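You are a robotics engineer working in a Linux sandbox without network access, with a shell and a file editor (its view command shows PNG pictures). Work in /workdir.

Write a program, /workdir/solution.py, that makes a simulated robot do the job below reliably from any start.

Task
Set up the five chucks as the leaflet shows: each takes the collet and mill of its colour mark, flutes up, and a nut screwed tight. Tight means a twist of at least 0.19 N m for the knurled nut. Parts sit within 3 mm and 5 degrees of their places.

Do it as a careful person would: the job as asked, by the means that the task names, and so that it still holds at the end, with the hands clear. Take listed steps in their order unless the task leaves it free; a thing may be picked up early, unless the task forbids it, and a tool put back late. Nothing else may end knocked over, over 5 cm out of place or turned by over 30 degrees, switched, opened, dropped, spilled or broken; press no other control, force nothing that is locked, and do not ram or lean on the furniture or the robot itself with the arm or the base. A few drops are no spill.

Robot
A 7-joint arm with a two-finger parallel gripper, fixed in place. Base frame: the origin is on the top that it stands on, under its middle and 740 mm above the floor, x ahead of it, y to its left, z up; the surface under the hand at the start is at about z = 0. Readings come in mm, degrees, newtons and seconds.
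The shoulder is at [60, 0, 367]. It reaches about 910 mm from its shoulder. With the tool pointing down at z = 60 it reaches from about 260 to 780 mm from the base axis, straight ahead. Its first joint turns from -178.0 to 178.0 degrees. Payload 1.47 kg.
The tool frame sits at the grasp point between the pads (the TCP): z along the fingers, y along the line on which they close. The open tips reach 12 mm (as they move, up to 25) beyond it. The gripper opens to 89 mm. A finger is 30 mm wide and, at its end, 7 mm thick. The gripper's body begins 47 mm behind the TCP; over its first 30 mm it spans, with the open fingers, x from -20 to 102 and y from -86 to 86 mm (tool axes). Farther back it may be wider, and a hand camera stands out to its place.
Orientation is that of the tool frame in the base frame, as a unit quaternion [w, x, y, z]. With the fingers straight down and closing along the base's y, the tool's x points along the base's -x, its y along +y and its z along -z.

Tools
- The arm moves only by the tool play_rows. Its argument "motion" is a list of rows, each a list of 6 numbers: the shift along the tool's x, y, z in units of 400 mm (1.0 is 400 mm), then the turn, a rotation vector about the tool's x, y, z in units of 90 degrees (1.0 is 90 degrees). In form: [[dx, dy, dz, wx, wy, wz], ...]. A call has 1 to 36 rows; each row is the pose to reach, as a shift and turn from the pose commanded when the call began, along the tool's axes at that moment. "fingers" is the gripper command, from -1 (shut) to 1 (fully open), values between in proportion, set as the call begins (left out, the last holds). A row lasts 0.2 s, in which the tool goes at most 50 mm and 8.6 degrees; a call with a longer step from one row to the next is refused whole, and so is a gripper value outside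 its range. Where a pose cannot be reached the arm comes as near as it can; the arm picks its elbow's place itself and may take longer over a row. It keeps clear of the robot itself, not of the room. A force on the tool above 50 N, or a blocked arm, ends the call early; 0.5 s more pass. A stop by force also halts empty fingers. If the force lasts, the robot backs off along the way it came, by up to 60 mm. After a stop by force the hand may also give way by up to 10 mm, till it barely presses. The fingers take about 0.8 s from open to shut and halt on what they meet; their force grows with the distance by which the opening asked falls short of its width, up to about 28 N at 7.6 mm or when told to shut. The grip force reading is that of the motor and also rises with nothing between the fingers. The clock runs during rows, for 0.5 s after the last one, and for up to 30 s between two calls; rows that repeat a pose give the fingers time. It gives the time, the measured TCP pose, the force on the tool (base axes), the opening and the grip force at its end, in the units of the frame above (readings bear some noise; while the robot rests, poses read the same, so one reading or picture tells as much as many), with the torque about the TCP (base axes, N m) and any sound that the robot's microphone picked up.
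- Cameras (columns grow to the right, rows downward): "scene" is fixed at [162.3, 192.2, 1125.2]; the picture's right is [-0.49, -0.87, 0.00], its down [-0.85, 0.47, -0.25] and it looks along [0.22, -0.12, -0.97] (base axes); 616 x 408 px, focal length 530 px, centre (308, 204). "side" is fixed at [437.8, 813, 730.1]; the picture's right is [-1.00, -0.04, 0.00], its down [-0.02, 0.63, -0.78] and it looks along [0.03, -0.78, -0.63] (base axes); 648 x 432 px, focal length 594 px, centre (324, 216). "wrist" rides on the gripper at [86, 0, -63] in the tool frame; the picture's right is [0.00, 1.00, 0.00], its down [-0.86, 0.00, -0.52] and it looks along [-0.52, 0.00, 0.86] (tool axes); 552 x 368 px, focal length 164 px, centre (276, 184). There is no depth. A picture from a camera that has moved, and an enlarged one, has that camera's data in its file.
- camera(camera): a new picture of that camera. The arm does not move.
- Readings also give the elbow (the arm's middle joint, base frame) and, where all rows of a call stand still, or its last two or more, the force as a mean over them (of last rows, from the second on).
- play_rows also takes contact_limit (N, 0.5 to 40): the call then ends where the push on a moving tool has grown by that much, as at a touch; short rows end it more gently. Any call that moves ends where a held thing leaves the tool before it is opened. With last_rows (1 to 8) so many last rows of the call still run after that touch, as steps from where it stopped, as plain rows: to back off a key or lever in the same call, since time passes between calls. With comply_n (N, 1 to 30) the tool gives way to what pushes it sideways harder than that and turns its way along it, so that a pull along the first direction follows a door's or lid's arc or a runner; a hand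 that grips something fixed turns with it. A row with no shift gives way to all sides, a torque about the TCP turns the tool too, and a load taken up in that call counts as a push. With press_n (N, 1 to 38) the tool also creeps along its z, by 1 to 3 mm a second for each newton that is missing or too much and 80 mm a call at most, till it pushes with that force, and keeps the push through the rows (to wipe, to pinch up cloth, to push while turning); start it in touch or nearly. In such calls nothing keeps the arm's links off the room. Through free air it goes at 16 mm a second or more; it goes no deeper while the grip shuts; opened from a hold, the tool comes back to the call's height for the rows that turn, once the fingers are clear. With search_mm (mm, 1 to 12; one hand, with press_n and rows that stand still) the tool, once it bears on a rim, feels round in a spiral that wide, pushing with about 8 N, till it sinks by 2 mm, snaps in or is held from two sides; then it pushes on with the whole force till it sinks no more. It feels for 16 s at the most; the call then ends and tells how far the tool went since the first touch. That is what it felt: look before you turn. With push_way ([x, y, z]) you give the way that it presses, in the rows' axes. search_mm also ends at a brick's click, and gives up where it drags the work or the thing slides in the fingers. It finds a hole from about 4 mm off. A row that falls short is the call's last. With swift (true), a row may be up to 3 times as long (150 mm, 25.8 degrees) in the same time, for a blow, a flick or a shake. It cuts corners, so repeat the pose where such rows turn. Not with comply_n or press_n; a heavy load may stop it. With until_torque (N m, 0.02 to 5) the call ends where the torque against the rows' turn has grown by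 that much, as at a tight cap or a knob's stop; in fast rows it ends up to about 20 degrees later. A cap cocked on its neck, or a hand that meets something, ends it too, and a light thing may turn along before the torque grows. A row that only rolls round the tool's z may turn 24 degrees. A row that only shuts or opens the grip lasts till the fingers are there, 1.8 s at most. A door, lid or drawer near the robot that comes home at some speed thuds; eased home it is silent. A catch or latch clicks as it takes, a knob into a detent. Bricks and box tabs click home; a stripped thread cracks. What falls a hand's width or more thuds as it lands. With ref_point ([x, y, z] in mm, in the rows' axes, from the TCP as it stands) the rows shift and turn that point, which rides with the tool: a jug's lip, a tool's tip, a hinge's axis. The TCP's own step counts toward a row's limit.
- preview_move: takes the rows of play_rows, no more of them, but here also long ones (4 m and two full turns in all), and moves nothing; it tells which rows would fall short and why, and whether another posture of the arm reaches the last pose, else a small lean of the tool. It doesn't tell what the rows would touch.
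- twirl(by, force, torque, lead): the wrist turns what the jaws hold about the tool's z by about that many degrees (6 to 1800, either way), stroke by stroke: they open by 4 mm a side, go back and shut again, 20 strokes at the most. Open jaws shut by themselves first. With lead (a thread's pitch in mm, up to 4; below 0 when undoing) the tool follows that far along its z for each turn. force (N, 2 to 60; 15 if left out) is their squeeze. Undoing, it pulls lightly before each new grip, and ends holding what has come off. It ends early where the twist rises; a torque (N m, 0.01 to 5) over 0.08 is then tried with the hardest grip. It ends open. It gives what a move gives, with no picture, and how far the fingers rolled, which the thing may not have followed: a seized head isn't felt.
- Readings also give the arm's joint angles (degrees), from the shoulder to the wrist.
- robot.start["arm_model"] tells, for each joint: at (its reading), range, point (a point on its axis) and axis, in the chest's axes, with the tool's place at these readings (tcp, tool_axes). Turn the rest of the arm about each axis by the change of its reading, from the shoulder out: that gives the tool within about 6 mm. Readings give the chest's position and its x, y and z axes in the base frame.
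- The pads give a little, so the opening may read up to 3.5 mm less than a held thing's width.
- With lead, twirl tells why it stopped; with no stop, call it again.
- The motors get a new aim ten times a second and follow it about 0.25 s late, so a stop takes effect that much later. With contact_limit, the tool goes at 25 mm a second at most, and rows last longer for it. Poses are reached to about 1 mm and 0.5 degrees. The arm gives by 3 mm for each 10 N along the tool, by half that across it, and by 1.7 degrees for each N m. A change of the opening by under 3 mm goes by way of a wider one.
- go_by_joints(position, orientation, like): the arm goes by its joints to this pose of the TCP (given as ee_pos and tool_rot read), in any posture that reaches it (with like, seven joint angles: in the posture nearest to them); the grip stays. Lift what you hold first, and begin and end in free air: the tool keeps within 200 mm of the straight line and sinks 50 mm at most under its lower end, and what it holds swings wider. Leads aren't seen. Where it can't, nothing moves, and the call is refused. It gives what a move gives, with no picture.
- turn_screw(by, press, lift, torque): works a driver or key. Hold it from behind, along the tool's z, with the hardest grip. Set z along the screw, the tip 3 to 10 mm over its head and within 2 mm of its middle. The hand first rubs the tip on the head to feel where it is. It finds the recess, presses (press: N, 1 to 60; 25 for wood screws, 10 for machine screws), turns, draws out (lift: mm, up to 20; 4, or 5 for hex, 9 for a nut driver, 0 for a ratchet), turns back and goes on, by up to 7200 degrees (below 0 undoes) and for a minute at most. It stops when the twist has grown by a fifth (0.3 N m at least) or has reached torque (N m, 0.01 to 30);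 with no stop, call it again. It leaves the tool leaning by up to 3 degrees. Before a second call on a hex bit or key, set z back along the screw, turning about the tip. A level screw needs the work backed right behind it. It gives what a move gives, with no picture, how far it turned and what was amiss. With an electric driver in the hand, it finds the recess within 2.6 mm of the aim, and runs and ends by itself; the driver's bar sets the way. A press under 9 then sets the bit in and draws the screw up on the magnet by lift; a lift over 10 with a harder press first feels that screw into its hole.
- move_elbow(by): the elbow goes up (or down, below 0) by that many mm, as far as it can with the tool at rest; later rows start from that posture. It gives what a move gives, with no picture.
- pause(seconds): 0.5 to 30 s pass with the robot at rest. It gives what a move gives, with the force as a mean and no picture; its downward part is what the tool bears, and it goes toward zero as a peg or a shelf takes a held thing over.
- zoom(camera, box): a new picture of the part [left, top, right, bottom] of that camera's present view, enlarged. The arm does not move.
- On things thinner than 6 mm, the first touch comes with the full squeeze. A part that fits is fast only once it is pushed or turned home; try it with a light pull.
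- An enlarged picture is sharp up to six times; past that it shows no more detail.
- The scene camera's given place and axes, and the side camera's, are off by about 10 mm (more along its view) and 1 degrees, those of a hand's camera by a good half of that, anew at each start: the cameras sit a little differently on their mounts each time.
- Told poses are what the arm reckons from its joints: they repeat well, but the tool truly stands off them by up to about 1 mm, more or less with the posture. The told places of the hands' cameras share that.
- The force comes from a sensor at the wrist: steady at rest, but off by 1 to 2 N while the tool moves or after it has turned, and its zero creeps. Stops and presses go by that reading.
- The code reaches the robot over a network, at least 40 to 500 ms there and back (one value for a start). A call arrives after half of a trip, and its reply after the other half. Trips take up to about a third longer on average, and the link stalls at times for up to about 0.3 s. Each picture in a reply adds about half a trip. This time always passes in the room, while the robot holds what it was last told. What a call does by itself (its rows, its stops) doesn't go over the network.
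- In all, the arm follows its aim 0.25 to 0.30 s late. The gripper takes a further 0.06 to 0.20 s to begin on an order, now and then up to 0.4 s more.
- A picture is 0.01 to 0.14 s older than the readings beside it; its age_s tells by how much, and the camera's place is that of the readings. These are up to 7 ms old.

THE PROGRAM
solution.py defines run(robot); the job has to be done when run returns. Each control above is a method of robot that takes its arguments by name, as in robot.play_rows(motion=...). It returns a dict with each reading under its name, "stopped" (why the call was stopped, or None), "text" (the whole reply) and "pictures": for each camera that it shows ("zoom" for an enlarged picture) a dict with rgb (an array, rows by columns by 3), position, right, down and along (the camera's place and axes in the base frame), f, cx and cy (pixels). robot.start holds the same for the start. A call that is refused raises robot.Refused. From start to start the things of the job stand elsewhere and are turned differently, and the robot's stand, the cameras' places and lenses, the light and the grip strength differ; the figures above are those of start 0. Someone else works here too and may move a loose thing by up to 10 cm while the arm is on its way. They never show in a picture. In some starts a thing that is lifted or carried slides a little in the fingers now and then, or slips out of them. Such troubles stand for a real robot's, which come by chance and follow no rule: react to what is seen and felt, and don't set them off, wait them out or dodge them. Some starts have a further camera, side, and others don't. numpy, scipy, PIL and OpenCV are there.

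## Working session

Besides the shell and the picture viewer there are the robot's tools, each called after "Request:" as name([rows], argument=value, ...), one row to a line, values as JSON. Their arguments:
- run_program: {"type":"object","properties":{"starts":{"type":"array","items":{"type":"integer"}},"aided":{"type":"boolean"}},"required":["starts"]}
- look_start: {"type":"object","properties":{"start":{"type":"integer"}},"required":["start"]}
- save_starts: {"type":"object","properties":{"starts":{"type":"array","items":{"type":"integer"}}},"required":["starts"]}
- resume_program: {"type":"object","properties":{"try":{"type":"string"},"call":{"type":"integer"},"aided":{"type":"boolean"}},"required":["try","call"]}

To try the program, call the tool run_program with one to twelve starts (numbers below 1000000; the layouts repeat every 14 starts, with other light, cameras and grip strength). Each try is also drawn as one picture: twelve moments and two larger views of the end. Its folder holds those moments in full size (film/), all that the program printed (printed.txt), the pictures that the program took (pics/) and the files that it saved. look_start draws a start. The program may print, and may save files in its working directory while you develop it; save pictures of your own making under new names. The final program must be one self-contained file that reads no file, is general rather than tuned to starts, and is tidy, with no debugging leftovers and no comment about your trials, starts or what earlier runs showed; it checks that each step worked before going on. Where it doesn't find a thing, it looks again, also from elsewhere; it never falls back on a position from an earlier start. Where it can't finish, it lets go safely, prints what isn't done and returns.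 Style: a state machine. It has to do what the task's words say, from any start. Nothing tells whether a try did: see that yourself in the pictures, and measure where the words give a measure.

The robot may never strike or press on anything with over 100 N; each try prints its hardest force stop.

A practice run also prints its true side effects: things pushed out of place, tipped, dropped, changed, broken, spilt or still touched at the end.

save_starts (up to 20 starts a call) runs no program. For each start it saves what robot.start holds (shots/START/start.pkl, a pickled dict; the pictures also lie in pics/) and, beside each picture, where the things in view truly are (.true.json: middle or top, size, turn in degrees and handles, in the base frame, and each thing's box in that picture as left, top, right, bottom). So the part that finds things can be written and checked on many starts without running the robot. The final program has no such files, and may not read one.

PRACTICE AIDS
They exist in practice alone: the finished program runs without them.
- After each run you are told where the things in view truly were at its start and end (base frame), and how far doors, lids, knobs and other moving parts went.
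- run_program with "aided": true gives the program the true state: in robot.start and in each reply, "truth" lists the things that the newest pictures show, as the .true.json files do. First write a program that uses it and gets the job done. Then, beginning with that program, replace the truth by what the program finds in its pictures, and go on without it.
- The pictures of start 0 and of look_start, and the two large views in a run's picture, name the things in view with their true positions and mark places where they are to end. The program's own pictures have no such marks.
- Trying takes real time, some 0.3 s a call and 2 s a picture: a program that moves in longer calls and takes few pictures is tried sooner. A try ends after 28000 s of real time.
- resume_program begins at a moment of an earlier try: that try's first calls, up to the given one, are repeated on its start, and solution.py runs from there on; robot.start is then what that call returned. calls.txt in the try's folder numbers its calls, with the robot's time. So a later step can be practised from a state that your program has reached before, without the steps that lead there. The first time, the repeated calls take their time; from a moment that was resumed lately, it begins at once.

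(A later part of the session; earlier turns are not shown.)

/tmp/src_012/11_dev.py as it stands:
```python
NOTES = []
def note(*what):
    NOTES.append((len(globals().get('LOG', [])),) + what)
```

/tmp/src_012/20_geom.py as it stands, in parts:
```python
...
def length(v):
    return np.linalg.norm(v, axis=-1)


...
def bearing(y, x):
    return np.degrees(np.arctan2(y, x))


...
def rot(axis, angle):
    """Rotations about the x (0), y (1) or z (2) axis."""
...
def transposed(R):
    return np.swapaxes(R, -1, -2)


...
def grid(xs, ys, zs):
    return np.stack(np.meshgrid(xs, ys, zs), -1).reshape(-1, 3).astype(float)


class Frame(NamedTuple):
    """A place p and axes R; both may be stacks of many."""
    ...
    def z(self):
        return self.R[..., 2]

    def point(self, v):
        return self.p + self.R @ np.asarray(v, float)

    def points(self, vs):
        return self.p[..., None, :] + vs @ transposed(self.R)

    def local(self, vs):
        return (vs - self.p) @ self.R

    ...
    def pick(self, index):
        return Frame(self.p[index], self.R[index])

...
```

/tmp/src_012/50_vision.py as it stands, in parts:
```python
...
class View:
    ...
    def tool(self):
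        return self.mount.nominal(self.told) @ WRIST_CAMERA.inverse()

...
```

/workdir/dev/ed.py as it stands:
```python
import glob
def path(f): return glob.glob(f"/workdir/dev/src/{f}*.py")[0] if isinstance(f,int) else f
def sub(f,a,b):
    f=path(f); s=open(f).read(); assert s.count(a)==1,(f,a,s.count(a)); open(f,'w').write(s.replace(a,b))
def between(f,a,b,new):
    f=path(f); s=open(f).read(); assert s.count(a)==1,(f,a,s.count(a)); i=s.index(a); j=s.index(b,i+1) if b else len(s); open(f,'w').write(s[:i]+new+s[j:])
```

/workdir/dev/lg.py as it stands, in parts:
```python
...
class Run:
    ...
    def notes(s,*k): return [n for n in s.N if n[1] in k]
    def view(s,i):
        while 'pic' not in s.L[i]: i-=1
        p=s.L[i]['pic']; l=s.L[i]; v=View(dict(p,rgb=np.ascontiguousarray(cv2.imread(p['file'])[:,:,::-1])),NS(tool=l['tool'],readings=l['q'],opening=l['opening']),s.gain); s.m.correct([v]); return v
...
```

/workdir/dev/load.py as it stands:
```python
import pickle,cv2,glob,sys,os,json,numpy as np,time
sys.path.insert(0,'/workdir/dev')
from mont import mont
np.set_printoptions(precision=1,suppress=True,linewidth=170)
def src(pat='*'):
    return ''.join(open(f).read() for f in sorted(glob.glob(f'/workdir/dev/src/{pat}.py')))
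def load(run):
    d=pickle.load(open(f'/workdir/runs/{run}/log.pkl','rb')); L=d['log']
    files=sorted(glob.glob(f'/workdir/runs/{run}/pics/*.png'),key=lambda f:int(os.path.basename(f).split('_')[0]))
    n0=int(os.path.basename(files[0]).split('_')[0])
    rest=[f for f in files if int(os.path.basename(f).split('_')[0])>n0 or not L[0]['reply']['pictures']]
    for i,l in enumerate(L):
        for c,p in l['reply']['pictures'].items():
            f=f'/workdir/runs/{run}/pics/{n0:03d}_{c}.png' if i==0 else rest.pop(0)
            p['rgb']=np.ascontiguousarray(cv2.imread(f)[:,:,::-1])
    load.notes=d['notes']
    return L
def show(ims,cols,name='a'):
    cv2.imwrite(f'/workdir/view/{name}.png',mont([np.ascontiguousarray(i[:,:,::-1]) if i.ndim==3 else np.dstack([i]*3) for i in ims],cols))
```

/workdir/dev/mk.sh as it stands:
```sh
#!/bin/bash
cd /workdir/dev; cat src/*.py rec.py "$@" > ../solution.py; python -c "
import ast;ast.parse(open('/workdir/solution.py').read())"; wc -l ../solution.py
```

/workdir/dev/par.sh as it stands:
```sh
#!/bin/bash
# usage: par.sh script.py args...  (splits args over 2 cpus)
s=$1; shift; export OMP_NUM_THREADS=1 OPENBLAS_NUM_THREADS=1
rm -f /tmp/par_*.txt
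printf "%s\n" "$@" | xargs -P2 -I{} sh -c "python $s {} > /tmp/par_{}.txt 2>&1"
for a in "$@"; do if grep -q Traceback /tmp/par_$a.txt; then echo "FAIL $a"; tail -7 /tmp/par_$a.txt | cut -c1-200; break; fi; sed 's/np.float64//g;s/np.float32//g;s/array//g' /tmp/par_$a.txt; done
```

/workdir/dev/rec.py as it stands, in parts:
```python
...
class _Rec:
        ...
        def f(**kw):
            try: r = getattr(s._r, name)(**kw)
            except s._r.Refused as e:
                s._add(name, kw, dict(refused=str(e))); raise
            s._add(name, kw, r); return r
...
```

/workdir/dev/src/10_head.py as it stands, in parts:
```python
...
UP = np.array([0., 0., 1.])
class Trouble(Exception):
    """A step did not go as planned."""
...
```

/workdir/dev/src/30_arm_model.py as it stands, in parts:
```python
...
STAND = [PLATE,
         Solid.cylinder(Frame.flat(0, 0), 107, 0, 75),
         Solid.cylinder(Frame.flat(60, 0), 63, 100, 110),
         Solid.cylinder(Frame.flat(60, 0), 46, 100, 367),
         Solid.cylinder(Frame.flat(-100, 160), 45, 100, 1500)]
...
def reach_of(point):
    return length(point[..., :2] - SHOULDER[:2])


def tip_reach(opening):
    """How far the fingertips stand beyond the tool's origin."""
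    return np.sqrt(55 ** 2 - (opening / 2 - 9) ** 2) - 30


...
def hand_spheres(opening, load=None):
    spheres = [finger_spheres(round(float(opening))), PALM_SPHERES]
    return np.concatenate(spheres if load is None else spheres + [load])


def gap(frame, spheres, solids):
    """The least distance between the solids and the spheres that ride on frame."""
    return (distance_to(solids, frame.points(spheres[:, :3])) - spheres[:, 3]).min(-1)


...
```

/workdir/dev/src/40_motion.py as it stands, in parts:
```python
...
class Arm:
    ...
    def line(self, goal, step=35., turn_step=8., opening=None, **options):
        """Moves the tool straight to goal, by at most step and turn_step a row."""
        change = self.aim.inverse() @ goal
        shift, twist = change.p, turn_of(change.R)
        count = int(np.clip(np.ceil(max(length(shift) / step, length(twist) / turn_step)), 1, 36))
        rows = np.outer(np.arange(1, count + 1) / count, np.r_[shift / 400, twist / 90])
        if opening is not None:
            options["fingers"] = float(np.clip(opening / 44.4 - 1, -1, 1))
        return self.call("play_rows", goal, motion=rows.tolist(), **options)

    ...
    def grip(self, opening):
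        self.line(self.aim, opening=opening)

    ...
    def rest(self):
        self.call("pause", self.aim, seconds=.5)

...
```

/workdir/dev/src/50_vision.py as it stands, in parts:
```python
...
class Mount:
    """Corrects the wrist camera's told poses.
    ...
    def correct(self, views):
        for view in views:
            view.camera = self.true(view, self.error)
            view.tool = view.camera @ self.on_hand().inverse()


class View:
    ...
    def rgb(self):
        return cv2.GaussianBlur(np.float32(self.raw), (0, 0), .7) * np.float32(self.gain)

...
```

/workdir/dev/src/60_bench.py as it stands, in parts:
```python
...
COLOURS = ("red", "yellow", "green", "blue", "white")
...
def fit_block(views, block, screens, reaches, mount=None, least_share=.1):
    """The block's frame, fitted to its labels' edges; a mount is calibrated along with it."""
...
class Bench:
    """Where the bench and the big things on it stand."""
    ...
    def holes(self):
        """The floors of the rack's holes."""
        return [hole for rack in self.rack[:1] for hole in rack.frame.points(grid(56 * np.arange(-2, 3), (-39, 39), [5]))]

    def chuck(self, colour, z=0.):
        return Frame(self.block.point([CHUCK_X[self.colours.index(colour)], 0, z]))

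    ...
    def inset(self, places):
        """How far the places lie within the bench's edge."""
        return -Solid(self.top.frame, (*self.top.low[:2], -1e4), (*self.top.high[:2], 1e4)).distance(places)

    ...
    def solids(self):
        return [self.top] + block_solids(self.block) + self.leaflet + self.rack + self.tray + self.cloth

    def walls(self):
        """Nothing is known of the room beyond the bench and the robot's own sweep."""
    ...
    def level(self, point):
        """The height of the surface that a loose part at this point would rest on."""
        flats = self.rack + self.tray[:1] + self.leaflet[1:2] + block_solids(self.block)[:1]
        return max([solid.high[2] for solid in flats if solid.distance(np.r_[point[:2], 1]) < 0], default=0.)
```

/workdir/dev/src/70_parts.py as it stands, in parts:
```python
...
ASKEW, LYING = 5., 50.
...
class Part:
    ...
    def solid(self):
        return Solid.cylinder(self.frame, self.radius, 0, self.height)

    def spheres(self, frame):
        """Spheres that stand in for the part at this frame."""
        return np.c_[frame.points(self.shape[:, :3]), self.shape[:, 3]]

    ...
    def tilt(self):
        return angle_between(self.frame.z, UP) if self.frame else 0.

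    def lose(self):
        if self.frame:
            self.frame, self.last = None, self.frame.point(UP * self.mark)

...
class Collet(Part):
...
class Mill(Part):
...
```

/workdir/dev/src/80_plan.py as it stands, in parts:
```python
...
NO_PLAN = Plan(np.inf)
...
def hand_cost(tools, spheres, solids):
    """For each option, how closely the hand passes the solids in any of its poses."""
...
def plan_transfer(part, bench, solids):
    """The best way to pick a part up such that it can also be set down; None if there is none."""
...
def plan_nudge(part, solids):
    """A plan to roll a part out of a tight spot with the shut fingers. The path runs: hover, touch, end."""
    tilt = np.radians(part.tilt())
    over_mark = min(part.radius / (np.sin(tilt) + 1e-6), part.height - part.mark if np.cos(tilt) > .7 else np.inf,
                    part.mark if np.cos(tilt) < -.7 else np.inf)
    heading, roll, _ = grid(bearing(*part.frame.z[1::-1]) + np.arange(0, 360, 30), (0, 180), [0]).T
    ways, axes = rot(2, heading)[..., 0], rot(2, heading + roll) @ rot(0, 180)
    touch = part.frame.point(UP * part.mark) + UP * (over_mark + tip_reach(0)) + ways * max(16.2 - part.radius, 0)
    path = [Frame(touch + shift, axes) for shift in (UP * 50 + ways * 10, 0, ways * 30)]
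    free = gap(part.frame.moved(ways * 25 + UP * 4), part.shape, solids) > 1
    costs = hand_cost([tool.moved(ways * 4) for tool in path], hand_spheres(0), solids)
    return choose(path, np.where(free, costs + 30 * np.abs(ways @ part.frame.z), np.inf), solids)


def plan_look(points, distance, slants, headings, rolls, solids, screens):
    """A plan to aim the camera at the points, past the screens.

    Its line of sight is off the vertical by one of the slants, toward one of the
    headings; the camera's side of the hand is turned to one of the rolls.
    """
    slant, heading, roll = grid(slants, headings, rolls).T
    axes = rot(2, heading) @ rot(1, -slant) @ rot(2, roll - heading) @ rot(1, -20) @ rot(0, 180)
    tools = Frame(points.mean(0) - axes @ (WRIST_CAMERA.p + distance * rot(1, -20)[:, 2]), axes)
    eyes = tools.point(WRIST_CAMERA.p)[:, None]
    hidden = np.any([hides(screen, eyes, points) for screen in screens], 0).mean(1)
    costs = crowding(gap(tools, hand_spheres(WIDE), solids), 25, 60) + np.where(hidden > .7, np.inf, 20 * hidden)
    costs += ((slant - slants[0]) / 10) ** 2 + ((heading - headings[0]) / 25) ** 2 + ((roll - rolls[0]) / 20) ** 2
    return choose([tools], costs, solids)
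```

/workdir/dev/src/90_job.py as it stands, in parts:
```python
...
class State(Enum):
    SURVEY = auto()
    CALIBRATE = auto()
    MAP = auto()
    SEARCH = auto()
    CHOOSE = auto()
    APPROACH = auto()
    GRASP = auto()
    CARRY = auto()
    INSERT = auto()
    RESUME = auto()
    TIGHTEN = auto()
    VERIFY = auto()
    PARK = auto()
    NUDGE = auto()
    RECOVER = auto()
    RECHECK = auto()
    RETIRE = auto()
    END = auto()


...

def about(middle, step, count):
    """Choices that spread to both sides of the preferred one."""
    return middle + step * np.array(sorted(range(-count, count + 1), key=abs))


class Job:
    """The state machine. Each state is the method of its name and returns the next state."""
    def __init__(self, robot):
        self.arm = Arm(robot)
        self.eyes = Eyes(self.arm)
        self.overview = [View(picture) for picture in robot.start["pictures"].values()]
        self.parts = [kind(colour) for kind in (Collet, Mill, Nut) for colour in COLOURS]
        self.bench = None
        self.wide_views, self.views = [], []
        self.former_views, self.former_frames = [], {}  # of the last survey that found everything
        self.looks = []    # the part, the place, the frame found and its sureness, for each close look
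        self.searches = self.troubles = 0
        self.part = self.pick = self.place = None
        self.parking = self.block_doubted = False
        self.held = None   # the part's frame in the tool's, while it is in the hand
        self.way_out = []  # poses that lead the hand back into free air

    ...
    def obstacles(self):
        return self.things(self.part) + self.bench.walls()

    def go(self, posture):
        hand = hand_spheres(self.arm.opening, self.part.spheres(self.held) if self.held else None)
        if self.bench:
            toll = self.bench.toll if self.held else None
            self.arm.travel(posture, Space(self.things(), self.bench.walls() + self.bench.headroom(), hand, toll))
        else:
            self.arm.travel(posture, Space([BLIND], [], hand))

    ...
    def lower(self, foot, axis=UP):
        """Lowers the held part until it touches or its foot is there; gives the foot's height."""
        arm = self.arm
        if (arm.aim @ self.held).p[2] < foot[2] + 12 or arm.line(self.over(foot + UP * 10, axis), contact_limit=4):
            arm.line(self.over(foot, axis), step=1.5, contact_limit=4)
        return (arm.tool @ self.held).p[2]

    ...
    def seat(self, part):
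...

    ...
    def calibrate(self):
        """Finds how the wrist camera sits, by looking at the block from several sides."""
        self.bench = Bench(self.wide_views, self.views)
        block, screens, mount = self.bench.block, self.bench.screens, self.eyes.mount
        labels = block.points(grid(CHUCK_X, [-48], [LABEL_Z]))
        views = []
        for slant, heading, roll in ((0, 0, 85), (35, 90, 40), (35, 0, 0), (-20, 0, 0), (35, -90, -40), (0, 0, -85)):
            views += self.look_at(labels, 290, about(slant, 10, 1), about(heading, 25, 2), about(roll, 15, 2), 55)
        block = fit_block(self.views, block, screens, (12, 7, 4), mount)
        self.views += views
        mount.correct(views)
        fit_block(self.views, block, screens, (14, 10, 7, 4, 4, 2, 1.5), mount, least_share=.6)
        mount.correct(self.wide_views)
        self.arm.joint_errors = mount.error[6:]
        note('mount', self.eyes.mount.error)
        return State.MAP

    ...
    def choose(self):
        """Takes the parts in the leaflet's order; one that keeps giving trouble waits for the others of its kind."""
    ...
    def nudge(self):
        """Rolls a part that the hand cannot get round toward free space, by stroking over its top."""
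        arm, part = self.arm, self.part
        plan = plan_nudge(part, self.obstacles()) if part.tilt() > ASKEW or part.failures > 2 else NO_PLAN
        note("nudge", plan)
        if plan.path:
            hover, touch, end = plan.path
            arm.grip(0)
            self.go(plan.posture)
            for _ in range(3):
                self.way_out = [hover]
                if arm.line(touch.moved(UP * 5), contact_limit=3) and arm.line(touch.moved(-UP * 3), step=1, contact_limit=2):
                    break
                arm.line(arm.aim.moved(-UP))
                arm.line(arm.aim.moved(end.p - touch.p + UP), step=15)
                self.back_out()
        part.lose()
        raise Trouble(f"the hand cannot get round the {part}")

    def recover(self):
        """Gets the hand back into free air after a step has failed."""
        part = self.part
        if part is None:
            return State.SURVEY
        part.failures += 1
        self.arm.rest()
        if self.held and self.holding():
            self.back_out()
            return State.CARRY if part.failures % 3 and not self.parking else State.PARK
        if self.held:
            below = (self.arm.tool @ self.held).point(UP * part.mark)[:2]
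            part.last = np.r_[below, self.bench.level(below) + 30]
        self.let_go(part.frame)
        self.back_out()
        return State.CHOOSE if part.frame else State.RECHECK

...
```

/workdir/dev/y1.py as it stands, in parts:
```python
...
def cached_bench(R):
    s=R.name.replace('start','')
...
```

```bash
cd /workdir/dev && python - <<'E' | cut -c1-200
from lg import *
R=Run('018_147')
for n in R.notes('block fit')[:10]: print(n[0],n[2:])
ims=[R.view(k).rgb.clip(0,255).astype(np.uint8) for k in range(530,541) if 'pic' in R.L[k]][-2:]+[R.view(k).rgb.clip(0,255).astype(np.uint8) for k in range(18,30) if 'pic' in R.L[k]][:2]
show(ims,2)
for d in sorted(glob.glob('/workdir/runs/01[3478]_start*')):
    if os.path.exists(d+'/log.pkl'):
        N=pickle.load(open(d+'/log.pkl','rb'))['notes']; print(d[-3:],[float(n[3]) for n in N if n[1]=='block fit'][:4],end=' ')
E
```

```text
18 [[-0.29, -0.02, -0.03], np.float64(0.45)]
30 [[2.27, 0.85, -0.02, 6.32, 11.52, 15.16, 0.26, -0.45, -0.72, 0.0, 0.02, 0.0, 0.06, 0.01, 0.02, -0.01], np.float64(0.8)]
30 [[0.84, -0.13, -0.12, -7.17, 9.02, 11.76, 0.6, 1.32, -0.63, 0.0, 0.09, 0.14, 0.22, -0.32, -0.1, -0.04], np.float64(0.37)]
46 [[-0.01, 0.04, -0.03], np.float64(0.58)]
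58 [[3.41, 0.89, 0.05, 5.48, 12.49, 15.65, 0.29, -0.38, -0.71, 0.0, 0.02, 0.0, 0.06, 0.0, 0.02, -0.01], np.float64(0.81)]
58 [[0.45, -0.17, 0.0, -4.26, 9.43, 11.67, 0.71, 0.84, -0.14, 0.0, 0.31, 0.14, 0.17, -0.56, 0.01, -0.02], np.float64(0.41)]
74 [[-0.01, -0.04, -0.02], np.float64(0.69)]
86 [[-0.33, -0.19, 0.0, 1.14, -3.92, 11.2, 0.69, -0.0, -0.03, -0.0, 0.02, 0.0, 0.02, -0.0, -0.0, -0.0], np.float64(0.99)]
86 [[0.01, -0.0, -0.0, 5.61, -5.96, 12.32, 0.38, -0.25, 0.44, 0.0, -0.1, -0.02, 0.06, -0.09, -0.15, 0.02], np.float64(1.0)]
86 [[-0.0, -0.0, 0.0], np.float64(1.0)]
121 [0.92, 0.99, 1.0, 1.0] 122 [0.6, 0.98, 1.0, 1.0] 123 [0.93, 0.97, 1.0, 1.0] 124 [0.84, 1.0, 1.0, 1.0] 126 [0.63, 0.98, 1.0, 0.99] 128 [0.73, 1.0, 0.99, 0.99] 131 [0.83, 0.99, 0.99, 0.99] 135 [0.64
```

View /workdir/view/a.png

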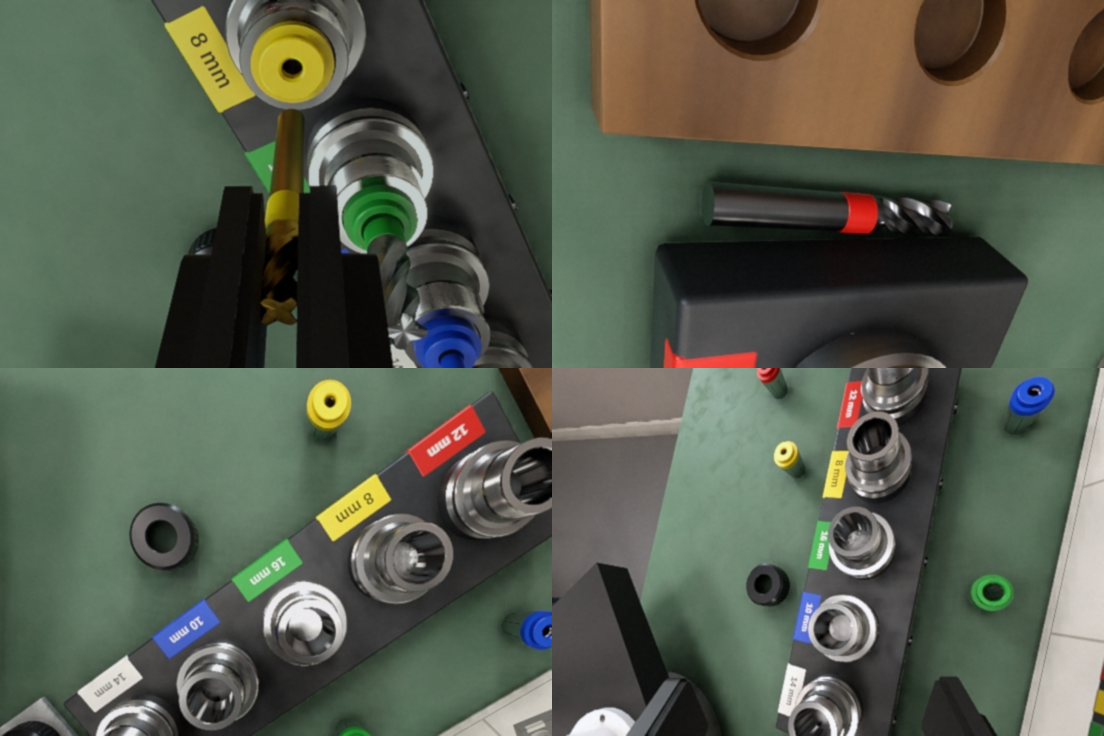

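```bash
cd /workdir/dev && cat > cb.py <<'E'
from y1 import *
s=sys.argv[1]; R=Run(s); good=R.m.error.copy(); S=R.notes('state'); i1=S[1][0]; i2=S[2][0]
W=[R.view(k) for k in range(i1) if R.L[k]['name']=='camera']; Z=[R.view(k) for k in range(i1) if R.L[k]['name']=='zoom']; C=[R.view(k) for k in range(i1,i2) if R.L[k]['name']=='zoom']
m=R.m; rng=np.random.default_rng(int(s[-3:])); true0=Mount.true
for trial in range(4):
    e=np.r_[rng.normal(0,[7,7,10,.8,.8,.8]),np.zeros(7)]
    off=np.r_[good[:6],np.zeros(7)]-e if trial else 0*e
    m.true=lambda v,err,off=off: true0(m,v,err+off)
    out=[]
    m.error=np.zeros(13); m.correct(W+Z+C)
    try: B=Bench(W,Z)
    except Trouble as t: print(s,'bench',t); continue
    for way in 'AB':
        m.error=np.zeros(13); m.correct(Z+C); del NOTES[:]; t0=time.time()
        if way=='A':
            b=fit_block(Z,B.block,B.screens,(12,7,4),m,0); fit_block(Z+C,b,B.screens,(14,10,7,4,4,2,1.5),m,0)
        else: fit_block(Z+C,B.block,B.screens,(30,22,14,10,7,4,4,2,1.5),m,0)
        out.append((way,float(NOTES[-1][3]),round(time.time()-t0)))
    print(s,(good-off)[:6].round(1).tolist(),out)
E
./par.sh cb.py 018_147 017_142 018_148 018_150 017_143 018_153
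```

```text
018_147 [5.6, -6.0, 12.3, 0.4, -0.2, 0.4] [('A', 1.0, 5), ('B', 1.0, 3)]
018_147 [5.8, -2.9, -3.3, -2.1, 0.5, 1.8] [('A', 1.0, 5), ('B', 1.0, 4)]
018_147 [-0.1, -10.3, -9.2, -0.4, 0.5, 0.5] [('A', 1.0, 3), ('B', 1.0, 3)]
018_147 [-4.1, 3.2, -21.5, -0.9, 1.0, -0.4] [('A', 0.22, 6), ('B', 1.0, 3)]
017_142 [-1.4, -3.3, -3.0, -0.2, 0.2, 0.1] [('A', 1.0, 3), ('B', 1.0, 2)]
017_142 [-9.1, 0.4, 12.4, -0.4, -0.3, -0.5] [('A', 1.0, 3), ('B', 1.0, 3)]
017_142 [-5.9, 2.8, 16.0, 1.0, -0.4, -1.2] [('A', 1.0, 3), ('B', 1.0, 3)]
017_142 [1.1, 6.7, 4.6, -0.4, 0.7, -1.3] [('A', 1.0, 3), ('B', 1.0, 3)]
018_148 [-4.6, -2.2, -5.6, -0.2, 0.2, 0.8] [('A', 1.0, 3), ('B', 1.0, 3)]
018_148 [-12.9, -19.3, -10.4, -0.3, -0.8, 1.7] [('A', 0.3, 7), ('B', 0.92, 5)]
018_148 [15.3, -4.8, 2.7, -0.9, -1.3, -0.0] [('A', 0.99, 4), ('B', 1.0, 4)]
018_148 [-11.4, -4.9, 11.6, 0.6, 0.7, 0.2] [('A', 0.86, 4), ('B', 0.86, 3)]
018_150 [0.8, 1.0, -5.0, 0.2, -0.3, 0.2] [('A', 1.0, 2), ('B', 0.99, 2)]
018_150 [5.3, 8.0, 7.1, 0.7, -1.5, -1.5] [('A', 1.0, 3), ('B', 0.99, 3)]
018_150 [3.8, 6.5, -0.4, 0.2, -0.5, -1.1] [('A', 1.0, 3), ('B', 1.0, 4)]
018_150 [-2.3, 6.4, -9.6, 0.2, -0.6, 0.5] [('A', 0.99, 3), ('B', 1.0, 3)]
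017_143 [5.1, 0.4, 0.1, -0.4, -0.5, 0.1] [('A', 0.98, 3), ('B', 0.97, 3)]
017_143 [-1.0, 11.2, -10.6, 0.0, -1.6, -0.1] [('A', 0.97, 5), ('B', 0.98, 4)]
017_143 [-5.5, -7.1, -24.1, 0.8, 0.3, -0.6] [('A', 0.98, 3), ('B', 0.98, 3)]
017_143 [1.9, -4.4, -14.3, 1.6, 1.6, 0.7] [('A', 0.36, 5), ('B', 0.98, 3)]
018_153 [6.2, 5.0, 5.0, -0.5, 0.6, 0.8] [('A', 0.97, 4), ('B', 0.97, 3)]
018_153 [0.9, 7.8, -6.2, 0.1, 0.5, -0.6] [('A', 0.97, 3), ('B', 0.97, 3)]
018_153 [6.2, -5.1, -0.7, -0.8, 0.1, -1.2] [('A', 0.97, 3), ('B', 0.97, 3)]
018_153 [1.1, -10.4, -5.3, 1.5, -1.1, -0.2] [('A', 0.79, 7), ('B', 0.97, 4)]
```

```bash
cd /workdir/dev && cat > /tmp/e.py <<'E'
from ed import *
between(90,'''        block = fit_block(self.views, block, screens, (12, 7, 4), mount)''','''        mount.correct(self.wide_views)''','''        fit_block(self.views, block, screens, (30, 22, 14, 10, 7, 4, 4, 2, 1.5), mount, least_share=.7)
''')
sub(90,'''        views = []
        for slant, heading, roll in ((0, 0, 85), (35, 90, 40), (35, 0, 0), (-20, 0, 0), (35, -90, -40), (0, 0, -85)):
            views += self.look_at''','''        for slant, heading, roll in ((0, 0, 85), (35, 90, 40), (35, 0, 0), (-20, 0, 0), (35, -90, -40), (0, 0, -85)):
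            self.views += self.look_at''')
E
PYTHONPATH=. python /tmp/e.py; for r in "196 203" "213 222" "232 239" "290 296" "346 353"; do python lg.py 018_147 $r | grep -v '#' | sed 's/\.0\b//g; s/play_rows//; s/contact_limit/cl/' | cut -c1-150; done; sed -n '/^def tip_reach/,/^def gap/p' src/30_arm_model.py
```

```text
196  {'cl': 5, 'm': (2, [0, 0, 60, 0, 0, 0])} ->  [820.9, 265.7, 69.1] F [-0.2, 0.1, 0.2] o 44.5 [24. 77. -9. 50. -0. 25. 18.]
197  {'cl': 5, 'm': (1, [-10, 0, 17.3, 0, 0, 0])} ->  [821, 265.4, 49.4] F [0.3, 0, -0.4] o 44.5 [24. 80. -9. 46. -0. 25. 18.]
198  {'fingers': -1, 'm': (1, [0, 0, 0, 0, 0, 0])} ->  [820.7, 265.9, 49.2] F [0, 0.1, -0.1] o 31.6 [24. 80. -9. 46. -0. 25. 18.]
199  {'m': (1, [10, 0, -17.3, 0, 0, 0])} ->  [820.9, 265.8, 69.4] F [0.4, -0.3, -1.2] o 31.6 [24. 77. -9. 50. -0. 25. 18.]
200  {'m': (4, [0, -0, -60, 0, 0, 0])} ->  [791.4, 261.7, 121] F [-0.2, -0.4, -0.3] o 0 [27. 61. -9. 70. -1. 20. 18.] stopped in row 4: the held thing
201  {'m': (1, [0.3, -0.4, -0.2, 0.1, -0, -0.2])} ->  [791.4, 261.8, 121] F [0, -0.2, -0.5] o 0 [27. 61. -9. 70. -1. 20. 18.] stopped in row 1: the he
202 pause {'seconds': 0.5} ->  [791.4, 261.7, 121] F [-0.2, -0.3, -0.4] o 0 [27. 61. -9. 70. -1. 20. 18.]
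213 zoom {'box': [205, 144, 335, 230]} -> 
214  {'m': (1, [0.1, -0.3, 0.1, -0, 0, -0])} ->  [819.8, 183, 97.7] F [-0.1, -0.2, -0.4] o 43.5 [ -6.  68.  28.  76.  13.   0. -51.]
215  {'cl': 5, 'm': (2, [0, 0, 60, 0, 0, 0])} ->  [854.8, 207.4, 55] F [0.3, 0.3, -0.1] o 43.5 [  3.  82.  23.  52.  12.   8. -48.]
216  {'cl': 5, 'm': (1, [-14.1, 0, 14.1, 0, 0, 0])} ->  [855, 207.7, 37.9] F [0.4, -0.1, 3] o 43.5 [  3.  86.  24.  47.  12.   9. -48.]
217  {'fingers': -1, 'm': (1, [0, 0, 0, 0, 0, 0])} ->  [854.5, 207.8, 37.5] F [0.5, -0.4, 2.7] o 30.9 [  4.  86.  23.  47.  12.  10. -48.]
218  {'m': (2, [14.1, -0, -14.1, 0, 0, 0])} ->  [854.3, 207.2, 55.1] F [-0.1, -0.3, -0.3] o 31.3 [  2.  82.  24.  52.  12.   8. -48.]
219  {'m': (4, [0, 0, -60, 0, 0, 0])} ->  [842.7, 197.3, 73.3] F [1.7, -0.7, 0.2] o 0 [ -1.  76.  25.  63.  12.   4. -49.] stopped in row 3: the held 
220  {'m': (2, [-1.3, -1.2, -36.2, 0.4, -0.5, -0.2])} ->  [818.4, 185.5, 97.1] F [0.1, -0.2, -0.8] o 0 [ -6.  68.  28.  76.  12.   1. -50.]
221 pause {'seconds': 0.5} ->  [818.8, 185.3, 96.9] F [0.1, -0.4, -0.3] o 0 [ -6.  68.  28.  76.  12.   1. -50.]
232 go_by_joints {'like': [-6.4, 63.3, 23, 69, 20, 24.2, -35]} ->  [818.6, 158.7, 128.8] F [-0.7, -0.4, -0.4] o 41.1 [ -7.  63.  23.  69.  20.  24. -3
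233 go_by_joints {'like': [-11.4, 71.6, 35.1, 72.2, 11.6, 6.6, -41.5]} ->  [824.6, 180.1, 95.2] F [-0.6, 0.1, 0.2] o 41.1 [-12.  72.  35.  72.  11.   
234 zoom {'box': [213, 148, 342, 233]} -> 
235  {'m': (1, [0, -0.3, 0.1, -0, 0, -0])} ->  [824.1, 180.4, 95.3] F [-0.4, 0.1, -0.6] o 41.1 [-12.  72.  36.  72.  11.   7. -42.]
236  {'cl': 5, 'm': (2, [0, -0, 60, 0, 0, 0])} ->  [856.7, 210.1, 53.5] F [0.4, 0.1, 0] o 41.1 [ -1.  87.  32.  46.  10.  15. -39.]
237  {'cl': 5, 'm': (1, [-13.6, 5.1, 13.7, 0, 0, 0])} ->  [856.2, 210.1, 39.7] F [0.4, 0.3, 0.2] o 41.1 [ -0.  89.  32.  42.   9.  16. -39.] stopped i
238 pause {'seconds': 0.5} ->  [856.3, 210, 39.8] F [0.3, 0.1, -0.2] o 41.1 [ -0.  89.  32.  42.   9.  16. -39.]
290 go_by_joints {'like': [-11.3, 71.7, 35.1, 72.1, 11.6, 6.7, -41.5]} ->  [824.8, 180, 95.4] F [-0.1, -0.1, 0.1] o 41.1 [-12.  72.  35.  72.  10.   7
291 zoom {'box': [213, 148, 341, 233]} -> 
292  {'m': (1, [-0.1, 0, -0.2, -0, 0, -0])} ->  [824.5, 180.2, 95.1] F [-0.3, -0.1, -0.3] o 41.1 [-12.  72.  35.  72.  10.   7. -40.]
293  {'cl': 5, 'm': (2, [-0, 0, 60, 0, 0, 0])} ->  [856.7, 210, 54.4] F [0.2, 0.4, 0.5] o 41.1 [ -1.  86.  32.  46.   9.  15. -38.]
294  {'cl': 5, 'm': (1, [-13.6, 5.1, 13.7, 0, 0, 0])} ->  [857.1, 210.3, 38.1] F [-0.9, -0.4, -0.7] o 41.1 [  0.  90.  32.  41.   8.  16. -38.] stoppe
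295 pause {'seconds': 0.5} ->  [856.4, 209.7, 39.2] F [0.2, -0.6, -0.1] o 41.1 [  0.  90.  32.  42.   8.  16. -38.]
346 go_by_joints {'like': [-1.5, 63.2, 20.6, 69.4, 14.6, 19.4, -4.3]} ->  [820.3, 191.4, 129] F [0, 0, -0.4] o 41.1 [-2. 63. 21. 70. 14. 19. -3.]
347 go_by_joints {'like': [-9.3, 70.2, 32.5, 73.4, 12.5, 4.6, -43]} ->  [823.4, 182.5, 96.1] F [0.5, -0.1, -0.3] o 41.1 [-10.  70.  33.  73.  10.   5.
348 zoom {'box': [212, 149, 339, 234]} -> 
349  {'m': (1, [-0.1, 0.2, -0.1, 0, -0, 0])} ->  [823.4, 182.6, 96.1] F [0.4, -0.3, -0.5] o 41.1 [-10.  70.  33.  73.  10.   5. -41.]
350  {'cl': 5, 'm': (2, [0, -0, 60, 0, 0, 0])} ->  [856.6, 210.4, 54.5] F [0, 0.1, 0.5] o 41.1 [  0.  85.  29.  48.   9.  13. -38.]
351  {'cl': 5, 'm': (1, [-13.8, 3.9, 13.9, 0, 0, 0])} ->  [856.6, 209.8, 35.7] F [0, -0.1, 3] o 41.1 [  1.  89.  30.  42.   9.  14. -39.]
352  {'fingers': -1, 'm': (1, [0, 0, 0, 0, 0, 0])} ->  [856.4, 209.4, 35.5] F [0.3, 0.4, 2.4] o 31.6 [  1.  89.  30.  42.   8.  14. -39.]
def tip_reach(opening):
    """How far the fingertips stand beyond the tool's origin."""
    return np.sqrt(55 ** 2 - (opening / 2 - 9) ** 2) - 30


def beads(start, end, radius, end_radius=None):
    """A row of spheres, each as x, y, z and radius."""
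    end_radius = end_radius or radius
    count = int(np.ceil(length(np.subtract(end, start)) / (.9 * min(radius, end_radius)))) + 1
    return np.c_[np.linspace(start, end, count), np.linspace(radius, end_radius, count)]


LINK_SPHERES = [
    beads((0, -8, 0), (0, 60, 0), 47),
    np.r_[beads((0, 75, 0), (0, 70, 110), 42), beads((0, 40, 135), (0, 0, 140), 47),
          beads((0, 0, 170), (0, 0, 200), 47)],
    np.r_[beads((-52, 0, -80), (-52, 0, 0), 47), beads((0, 15, 0), (0, -60, 0), 45)],
    np.r_[beads((0, -70, 0), (-65, -65, 75), 40), beads((-77, 0, 90), (-77, 0, 180), 43)],
    np.r_[beads((0, -15, -140), (0, -70, -75), 32, 22), beads((0, -75, -55), (0, -75, -30), 22),
          beads((0, -58, 0), (0, -30, 0), 38)],
    np.r_[beads((0, 0, 0), (0, 22, 0), 39), beads((-38, 10, 0), (-38, 10, 30), 40),
          beads((-76, 0, -10), (-76, 0, 100), 39)]]
PALM_SPHERES = np.r_[beads((0, -30, -70), (0, 30, -70), 23), beads((0, -24, -100), (0, 24, -100), 30),
                     beads((0, -10, -130), (0, 10, -130), 38), beads((-42, 0, -95), (-42, 0, -110), 20),
                     beads((50, 0, -114), (72, 0, -98), 11), [[91, 0, -80, 24]]]


@lru_cache
def finger_spheres(opening):
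    half, tip = opening / 2, tip_reach(opening)
    knuckle = np.arctan2(tip + 30, half - 9) - np.radians(24.5)
    one = [[x, half + 3.5, tip - back, 4] for x in (-12, -4, 4, 12) for back in (3, 10)]
    one += [[x, half + 7.5, tip - back, 8] for x in (-8, 8) for back in (19, 33)]
    one += [[x, half + out, tip - back, 10] for x in (-7, 7) for out, back in ((12, 48), (24, 62))]
    one += [[0, 33 + 49 * np.cos(knuckle), -91 + 49 * np.sin(knuckle), 10.5]]
    return np.r_[one, np.multiply(one, [1, -1, 1, 1])]


def hand_spheres(opening, load=None):
    spheres = [finger_spheres(round(float(opening))), PALM_SPHERES]
    return np.concatenate(spheres if load is None else spheres + [load])


def gap(frame, spheres, solids):
```

```bash
cd /workdir/dev && sed -n '/^def gap/,$p' src/30_arm_model.py; sed -n '/^class Frame/,$p' src/20_geom.py; grep -n "^def " src/20_geom.py
```

```text
def gap(frame, spheres, solids):
    """The least distance between the solids and the spheres that ride on frame."""
    return (distance_to(solids, frame.points(spheres[:, :3])) - spheres[:, 3]).min(-1)


def arm_gap(frames, solids):
    centres = np.concatenate([frames[k].points(LINK_SPHERES[k][:, :3]) for k in range(2, 6)], -2)
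    return (distance_to(solids, centres) - np.concatenate(LINK_SPHERES[2:])[:, 3]).min(-1)


def self_gap(frames):
    """How far the robot is from where its own guard against self-collision sets in."""
    guarded = [spheres + [0, 0, 0, 24] for spheres in LINK_SPHERES]
    guarded.append(np.r_[finger_spheres(WIDE)[::2] + [0, 0, 0, 10], PALM_SPHERES + [0, 0, 0, 22]])
    gaps = []
    for k in range(2, 7):
        centres = frames[k].points(guarded[k][:, :3])
        nearest = distance_to(STAND, centres)
        for j in range(k - 2 if k > 4 else k - 3):
            others = frames[j].points(LINK_SPHERES[j][:, :3])
            between = length(centres[..., None, :] - others[..., None, :, :]) - LINK_SPHERES[j][:, 3]
            nearest = np.minimum(nearest, between.min(-1))
        gaps.append((nearest - guarded[k][:, 3]).min(-1))
    return np.min(gaps, 0)


class Frame(NamedTuple):
    """A place p and axes R; both may be stacks of many."""
    p: np.ndarray
    R: np.ndarray = np.eye(3)

    @staticmethod
    def flat(x, y, yaw=0., z=0.):
        return Frame(np.array([x, y, z], float), rot(2, yaw))

    @property
    def z(self):
        return self.R[..., 2]

    def point(self, v):
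        return self.p + self.R @ np.asarray(v, float)

    def points(self, vs):
        return self.p[..., None, :] + vs @ transposed(self.R)

    def local(self, vs):
        return (vs - self.p) @ self.R

    def moved(self, shift):
        return Frame(self.p + shift, self.R)

    def pick(self, index):
        return Frame(self.p[index], self.R[index])

    def inverse(self):
        back = transposed(self.R)
        return Frame(-(back @ self.p[..., None])[..., 0], back)

    def __matmul__(self, other):
        return Frame(self.p + (self.R @ other.p[..., None])[..., 0], self.R @ other.R)


class Solid(NamedTuple):
    """A box, or a cylinder about z, that spans low..high in its frame."""
    frame: Frame
    low: tuple
    high: tuple
    round: bool = False

    @staticmethod
    def cylinder(frame, radius, bottom, top):
        return Solid(frame, (-radius, -radius, bottom), (radius, radius, top), True)

    def distance(self, points):
        v = self.frame.local(points)
        x, y, z = (np.maximum(self.low[k] - v[..., k], v[..., k] - self.high[k]) for k in range(3))
        if self.round:
            x, y = np.hypot(v[..., 0], v[..., 1]) - self.high[0], -np.inf
        outside = np.sqrt(np.maximum(x, 0) ** 2 + np.maximum(y, 0) ** 2 + np.maximum(z, 0) ** 2)
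        return outside + np.minimum(np.maximum(np.maximum(x, y), z), 0)


def distance_to(solids, points):
    nearest = np.full(points.shape[:-1], 1e4)
    for solid in solids:
        nearest = np.minimum(nearest, solid.distance(points))
    return nearest


3:def unit(v):
7:def length(v):
11:def wrap(angle):
15:def bearing(y, x):
19:def angle_between(a, b):
23:def rot(axis, angle):
34:def turn(vector):
38:def turn_of(R):
42:def swing(a, b):
47:def transposed(R):
51:def circle(radius, z, count=48):
56:def grid(xs, ys, zs):
116:def distance_to(solids, points):
```

```bash
cd /workdir/dev && cat > /tmp/e.py <<'E'
from ed import *
sub(80,'''def plan_look(''','''def plan_shove(part, bench, solids):
    """A plan to push a lying part lengthwise out of a gap with the shut fingers. The path runs: hover, start, end."""
    ends = part.spheres(part.frame)[[0, -1]]
    raised = [solid for solid in solids if solid.frame.p[2] + solid.high[2] > ends[:, 2].min()]
    roll, lean, cant = grid((0, 90, 180, 270), (0, -20, 20, -40, 40), (0, -15, 15, -30, 30)).T
    face, runs = grid(np.linspace(-15, 15, 7), (-7, 0, 7), [tip_reach(0)]), np.arange(20, 200, 10)
    best = NO_PLAN
    for askew, backward in product((0, -6, 6, -12, 12, -20, 20), (0, 1)):
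        course = rot(2, bearing(*part.frame.z[1::-1]) + askew + 180 * backward)
        way, rear, radius = course[:, 0], ends[backward, :3], ends[backward, 3]
        moved = part.frame.moved(np.outer(runs, way))
        room = np.where(bench.inset(moved.p) > 60, gap(moved, part.shape, raised), -np.inf)
        free = runs[(room > 15) & (np.minimum.accumulate(room) > -4)]
        if len(free) and abs(askew) < best.cost:
            axes = course @ rot(2, roll) @ rot(1, lean) @ rot(0, 180 + cant)
            tips = face @ transposed(axes)
            lowest = tips[..., 2:] < tips[..., 2:].min(1, keepdims=True) + .5
            shifts = grid([0], np.linspace(-12, 12, 9), (3 - radius, radius - 4.5)) @ course.T
            origins = shifts[:, None] - (tips * lowest).sum(1) / lowest.sum(1)
            miss = length(np.cross(origins[:, :, None] + tips, way)).min(-1).ravel()
            start = Frame(rear - 22 * way + origins.reshape(-1, 3), np.tile(axes, (len(shifts), 1, 1)))
            start, miss = start.pick(miss < radius - 2), miss[miss < radius - 2]
            path = [start.moved(-50 * start.z)] + [start.moved(way * run) for run in np.linspace(0, free[0] + 22, 10)]
            costs = hand_cost(path, hand_spheres(0), solids) + hand_cost(path[:2], hand_spheres(0), [part.solid()])
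            best = min(best, choose(path[:2] + path[-1:], costs + miss + abs(askew) + free[0] / 20, solids), key=cost_of)
    return best


def plan_look(''')
E
PYTHONPATH=. python /tmp/e.py; cat > p2.py <<'E'
from y1 import *
R=Run('018_147'); B=cached_bench(R)
n=[n for n in R.notes('examine') if n[0]==429][0]; p=Mill('red'); p.frame=n[4]
sol=B.solids()+STAND+B.walls()
for c in COLOURS:
    o=Collet(c); o.frame=B.chuck(c,62); sol.append(o.solid())
print(B.block.local(p.spheres(p.frame)[[0,-1],:3]),B.rack[0].frame.local(p.spheres(p.frame)[[0,-1],:3]))
t=time.time(); pl=plan_shove(p,B,sol); print(pl.cost,time.time()-t)
if pl.path: print([B.block.local(f.p) for f in pl.path],B.block.R.T@pl.path[0].R,pl.posture)
E
python p2.py
```

```text
[[-223.1  -42.6    5.5]
 [-217.8   32.2    5.5]] [[112.2  97.3   5.5]
 [ 37.4 102.7   5.5]]
inf 1.3764264583587646
```

```bash
cd /workdir/dev && cat >> p2.py <<'E'
H=hand_spheres(0); best=[]
for roll in (0,180):
  for cant in range(-40,41,5):
    for lean in range(-50,51,10):
      ax=B.block.R@rot(2,90+roll)@rot(1,lean)@rot(0,180+cant); tips=grid((-15,15),(-7,7),[tip_reach(0)])@ax.T; low=tips[tips[:,2].argmin()]
      P=B.block.points(grid(np.arange(-236,-210),[0],[7]))-low
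      g=np.min([gap(Frame(P+B.block.R[:,1]*y,np.tile(ax,(len(P),1,1))),H,sol) for y in range(-70,71,10)],0)
      best.append((g.max().round(1),roll,cant,lean,g.argmax()-236))
print(sorted(best)[::-1][:8])
E
python p2.py | tail -1 | sed 's/np.float64//g;s/np.int64//g'
```

```text
[((4.4), 180, 20, 20, (-230)), ((4.4), 180, 20, -20, (-230)), ((4.4), 0, -20, 20, (-230)), ((4.4), 0, -20, -20, (-230)), ((4.3), 180, 25, 20, (-228)), ((4.3), 180, 25, -20, (-228)), ((4.3), 0, -25, 20, (-228)), ((4.3), 0, -25, -20, (-228))]
```

```bash
cd /workdir/dev && cat > /tmp/e.py <<'E'
from ed import *
sub(80,"product((0, -6, 6, -12, 12, -20, 20), (0, 1))","product(about(0, 3, 7), (0, 1))")
between(80,'''        moved = part.frame.moved(np.outer(runs, way))''','''        if len(free) and abs(askew)''','''        moved = part.frame.moved(grid(runs, (0, -20, 20), [0]).reshape(-1, 3, 3) @ course.T)
        room = np.where(bench.inset(moved.p) > 60, gap(moved, part.shape, raised), -np.inf)
        free = runs[(room.max(1) > 15) & (np.minimum.accumulate(room[:, 0]) > -4)]
''')
sub(80,"(0, -20, 20, -40, 40), (0, -15, 15, -30, 30)).T","about(0, 20, 2), about(0, 10, 3)).T")
sub(80,"if len(free) and abs(askew) < best.cost:","if len(free) and abs(askew) + free[0] / 20 < best.cost:")
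sub(90,'''def about(middle, step, count):
    """Choices that spread to both sides of the preferred one."""
    return middle + step * np.array(sorted(range(-count, count + 1), key=abs))


''','')
sub(20,'''class Frame(NamedTuple):''','''def about(middle, step, count):
    """Choices that spread to both sides of the preferred one."""
    return middle + step * np.array(sorted(range(-count, count + 1), key=abs))


class Frame(NamedTuple):''')
E
PYTHONPATH=. python /tmp/e.py; sed -n '/^def grid/,/^def about/p' src/20_geom.py; python p2.py | head -9
```

```text
def grid(xs, ys, zs):
    return np.stack(np.meshgrid(xs, ys, zs), -1).reshape(-1, 3).astype(float)


def about(middle, step, count):
[[-223.1  -42.6    5.5]
 [-217.8   32.2    5.5]] [[112.2  97.3   5.5]
 [ 37.4 102.7   5.5]]
14.779382214439813 5.659933567047119
[array([-254.6,   45.8,   71.4]), array([-229.3,   60.2,   30.7]), array([-230.7,  -11.8,   30.7])] [[-0.  -0.9  0.5]
 [-0.9  0.2  0.3]
 [-0.3 -0.5 -0.8]] [ 26.7  65.7   5.   59.2 -28.8  83.7 -88. ]
[(np.float64(4.4), 180, 20, 20, np.int64(-230)), (np.float64(4.4), 180, 20, -20, np.int64(-230)), (np.float64(4.4), 0, -20, 20, np.int64(-230)), (np.float64(4.4), 0, -20, -20, np.int64(-230)), (np.float64(4.3), 180, 25, 20, np.int64(-228)), (np.float64(4.3), 180, 25, -20, np.int64(-228)), (np.float64(4.3), 0, -25, 20, np.int64(-228)), (np.float64(4.3), 0, -25, -20, np.int64(-228))]
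```

```bash
cd /workdir/dev && cat > /tmp/e.py <<'E'
from ed import *
sub(80,".reshape(-1, 3, 3) @ course.T)",".reshape(3, -1, 3) @ course.T)")
sub(80,"(room.max(1) > 15) & (np.minimum.accumulate(room[:, 0]) > -4)","(room.max(0) > 15) & (np.minimum.accumulate(room[0]) > -4)")
E
PYTHONPATH=. python /tmp/e.py; python p2.py | head -6 | tail -4; cat > p3.py <<'E'
# how many resting places near the carry routes leave a lying part out of the hand's reach
from y1 import *
s=sys.argv[1]; R=Run(s); B=cached_bench(R); rng=np.random.default_rng(1)
sol=B.solids()+STAND+B.walls()
for c in COLOURS:
    o=Collet(c); o.frame=B.chuck(c,62); sol.append(o.solid())
from collections import Counter
C=Counter(); t0=time.time(); fixed=[x for x in sol if x is not B.top]
while time.time()-t0<250:
    p=Mill(COLOURS[rng.integers(5)])
    a=B.holes()[rng.integers(len(B.holes()))]; b=B.chuck(p.colour).p; x=(a+(b-a)*rng.random()+rng.normal(0,60,3))*[1,1,0]
    if B.level(x)>0: continue
    f=p.rest(90,rng.uniform(0,360)).moved(x)
    if gap(f,p.shape,fixed)<0: continue
    side=np.cross(f.z,UP); d=rng.exponential(60)
    for k in range(int(d)):      # rolls until it lies against something
        opts=[Frame(f.point(UP*h),rot(2,a))@Frame(-f.point(UP*h))@f for h,a in ((0,-1),(p.height,1))]+[f.moved(np.cross(f.z,UP))]
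        opts=[o for o in opts[::-1] if gap(o,p.shape,fixed)>0]
        if not opts: break
        f=opts[0]
    p.frame=f
    if B.inset(f.p[None])[0]<10: C['off']+=1; continue
    if gap(f,p.shape,fixed)>25 and reach_of(f.p)<750: C['easy']+=1; continue
    k='pick' if plan_transfer(p,B,sol) else 'nudge' if plan_nudge(p,sol).cost<30 else 'shove' if plan_shove(p,B,sol).path else 'nudge2' if plan_nudge(p,sol).path else 'none'
    C[k]+=1
    if k=='none': print('  none',B.block.local(f.point(UP*40)).round(),(f.z@B.block.R).round(1),'leaf',B.leaflet[1].frame.local(f.p).round(),reach_of(f.p).round())
print(s,dict(C))
E
./par.sh p3.py 018_147 018_153 017_140 018_148
```

```text
 [ 37.4 102.7   5.5]]
18.92589188912499 6.23647665977478
[array([-254.6,   45.8,   71.4]), array([-229.3,   60.2,   30.7]), array([-232. ,  -81.8,   30.7])] [[-0.  -0.9  0.5]
 [-0.9  0.2  0.3]
  none [-240.  181.    4.] [ 0.1 -1.   0. ] leaf [-225.  -56.    4.] 670.0
018_147 {'pick': 42, 'nudge': 7, 'none': 1, 'easy': 14, 'shove': 4}
  none [-403.  256.    5.] [-0.3 -1.   0. ] leaf [-380.   -7.    5.] 856.0
  none [-223.  -48.    4.] [0.3 1.  0. ] leaf [-209. -382.    4.] 555.0
018_153 {'pick': 57, 'easy': 22, 'nudge': 11, 'none': 2, 'shove': 4}
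  none [-242.   41.    4.] [-0. -1.  0.] leaf [-256. -179.    4.] 552.0
017_140 {'pick': 51, 'nudge': 12, 'easy': 16, 'shove': 3, 'none': 1}
  none [-240.  -78.    5.] [-0.7  0.7  0. ] leaf [-192. -380.    5.] 150.0
  none [-272. -108.    8.] [ 0.2 -1.   0. ] leaf [-265. -349.    8.] 111.0
  none [-227. -104.    5.] [0.6 0.8 0. ] leaf [-228. -415.    5.] 105.0
  none [-214.  207.    4.] [0.3 1.  0. ] leaf [-228. -108.    4.] 348.0
  none [-240.  -62.    4.] [-1.   0.2  0. ] leaf [-184. -345.    4.] 174.0
  none [-217.  -61.    5.] [0.1 1.  0. ] leaf [-201. -376.    5.] 144.0
  none [-292.  -94.    6.] [-0.7  0.7  0. ] leaf [-244. -402.    6.] 94.0
018_148 {'shove': 4, 'pick': 51, 'easy': 13, 'nudge': 8, 'none': 7}
```

```bash
cd /workdir/dev && cat > /tmp/e.py <<'E'
from ed import *
sub(90,"    NUDGE = auto()\n","    NUDGE = auto()\n    SHOVE = auto()\n")
sub(90,'''        note("nudge", plan)
''','''        note("nudge", plan)
        if part.tilt() > LYING and (plan.path is None or part.failures % 4 == 3):
            return State.SHOVE
''')
sub(90,'''    def recover(self):''','''    def shove(self):
        """Pushes a lying part that cannot be rolled free out of its gap."""
        arm, part = self.arm, self.part
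        plan = plan_shove(part, self.bench, self.obstacles())
        note("shove", plan)
        if plan.path:
            hover, start, end = plan.path
            arm.grip(0)
            self.go(plan.posture)
            self.way_out = [hover]
            arm.line(start, contact_limit=3)
            if length(arm.tool.p - start.p) < 4:
                arm.line(end, contact_limit=8)
                self.way_out = [hover.moved(arm.tool.p - start.p)]
                part.frame = part.frame.moved(arm.tool.p - start.p)
        part.lose()
        raise Trouble(f"the hand cannot get round the {part}")

    def recover(self):''')
sub(80,'''    free = gap(part.frame.moved(ways * 25 + UP * 4), part.shape, solids) > 1
''','''    lengthwise = np.abs(ways @ part.frame.z)
    free = (gap(part.frame.moved(ways * 25 + UP * 4), part.shape, solids) > 1) & (lengthwise < .6)
''')
sub(80,"costs + 30 * np.abs(ways @ part.frame.z)","costs + 30 * lengthwise")
E
PYTHONPATH=. python /tmp/e.py; cat > hook2.py <<'E'


# ---- development only: a resumed try begins with the collets set
_Job = Job
class Job(_Job):
    def map(self):
        state = super().map()
        for part in self.parts[:5]:
            part.frame, part.done = self.seat(part), True
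        return state
    def choose(self):
        if self.parts[5].done: return State.RETIRE
        state = super().choose()
        if state is State.APPROACH and self.parts[5].frame and self.parts[5].failures < 9: self.part = self.parts[5]
        return state if self.parts[5].failures < 9 else State.RETIRE
E
./mk.sh hook2.py; sed -n '425,432p' ../runs/018_start147/calls.txt | cut -c1-100
```

```text
2412 ../solution.py
425 737.0 s pause
426 738.6 s play_rows
427 739.6 s go_by_joints
428 739.7 s zoom
429 743.0 s play_rows
430 744.9 s go_by_joints
431 746.2 s go_by_joints
432 746.3 s zoom
```

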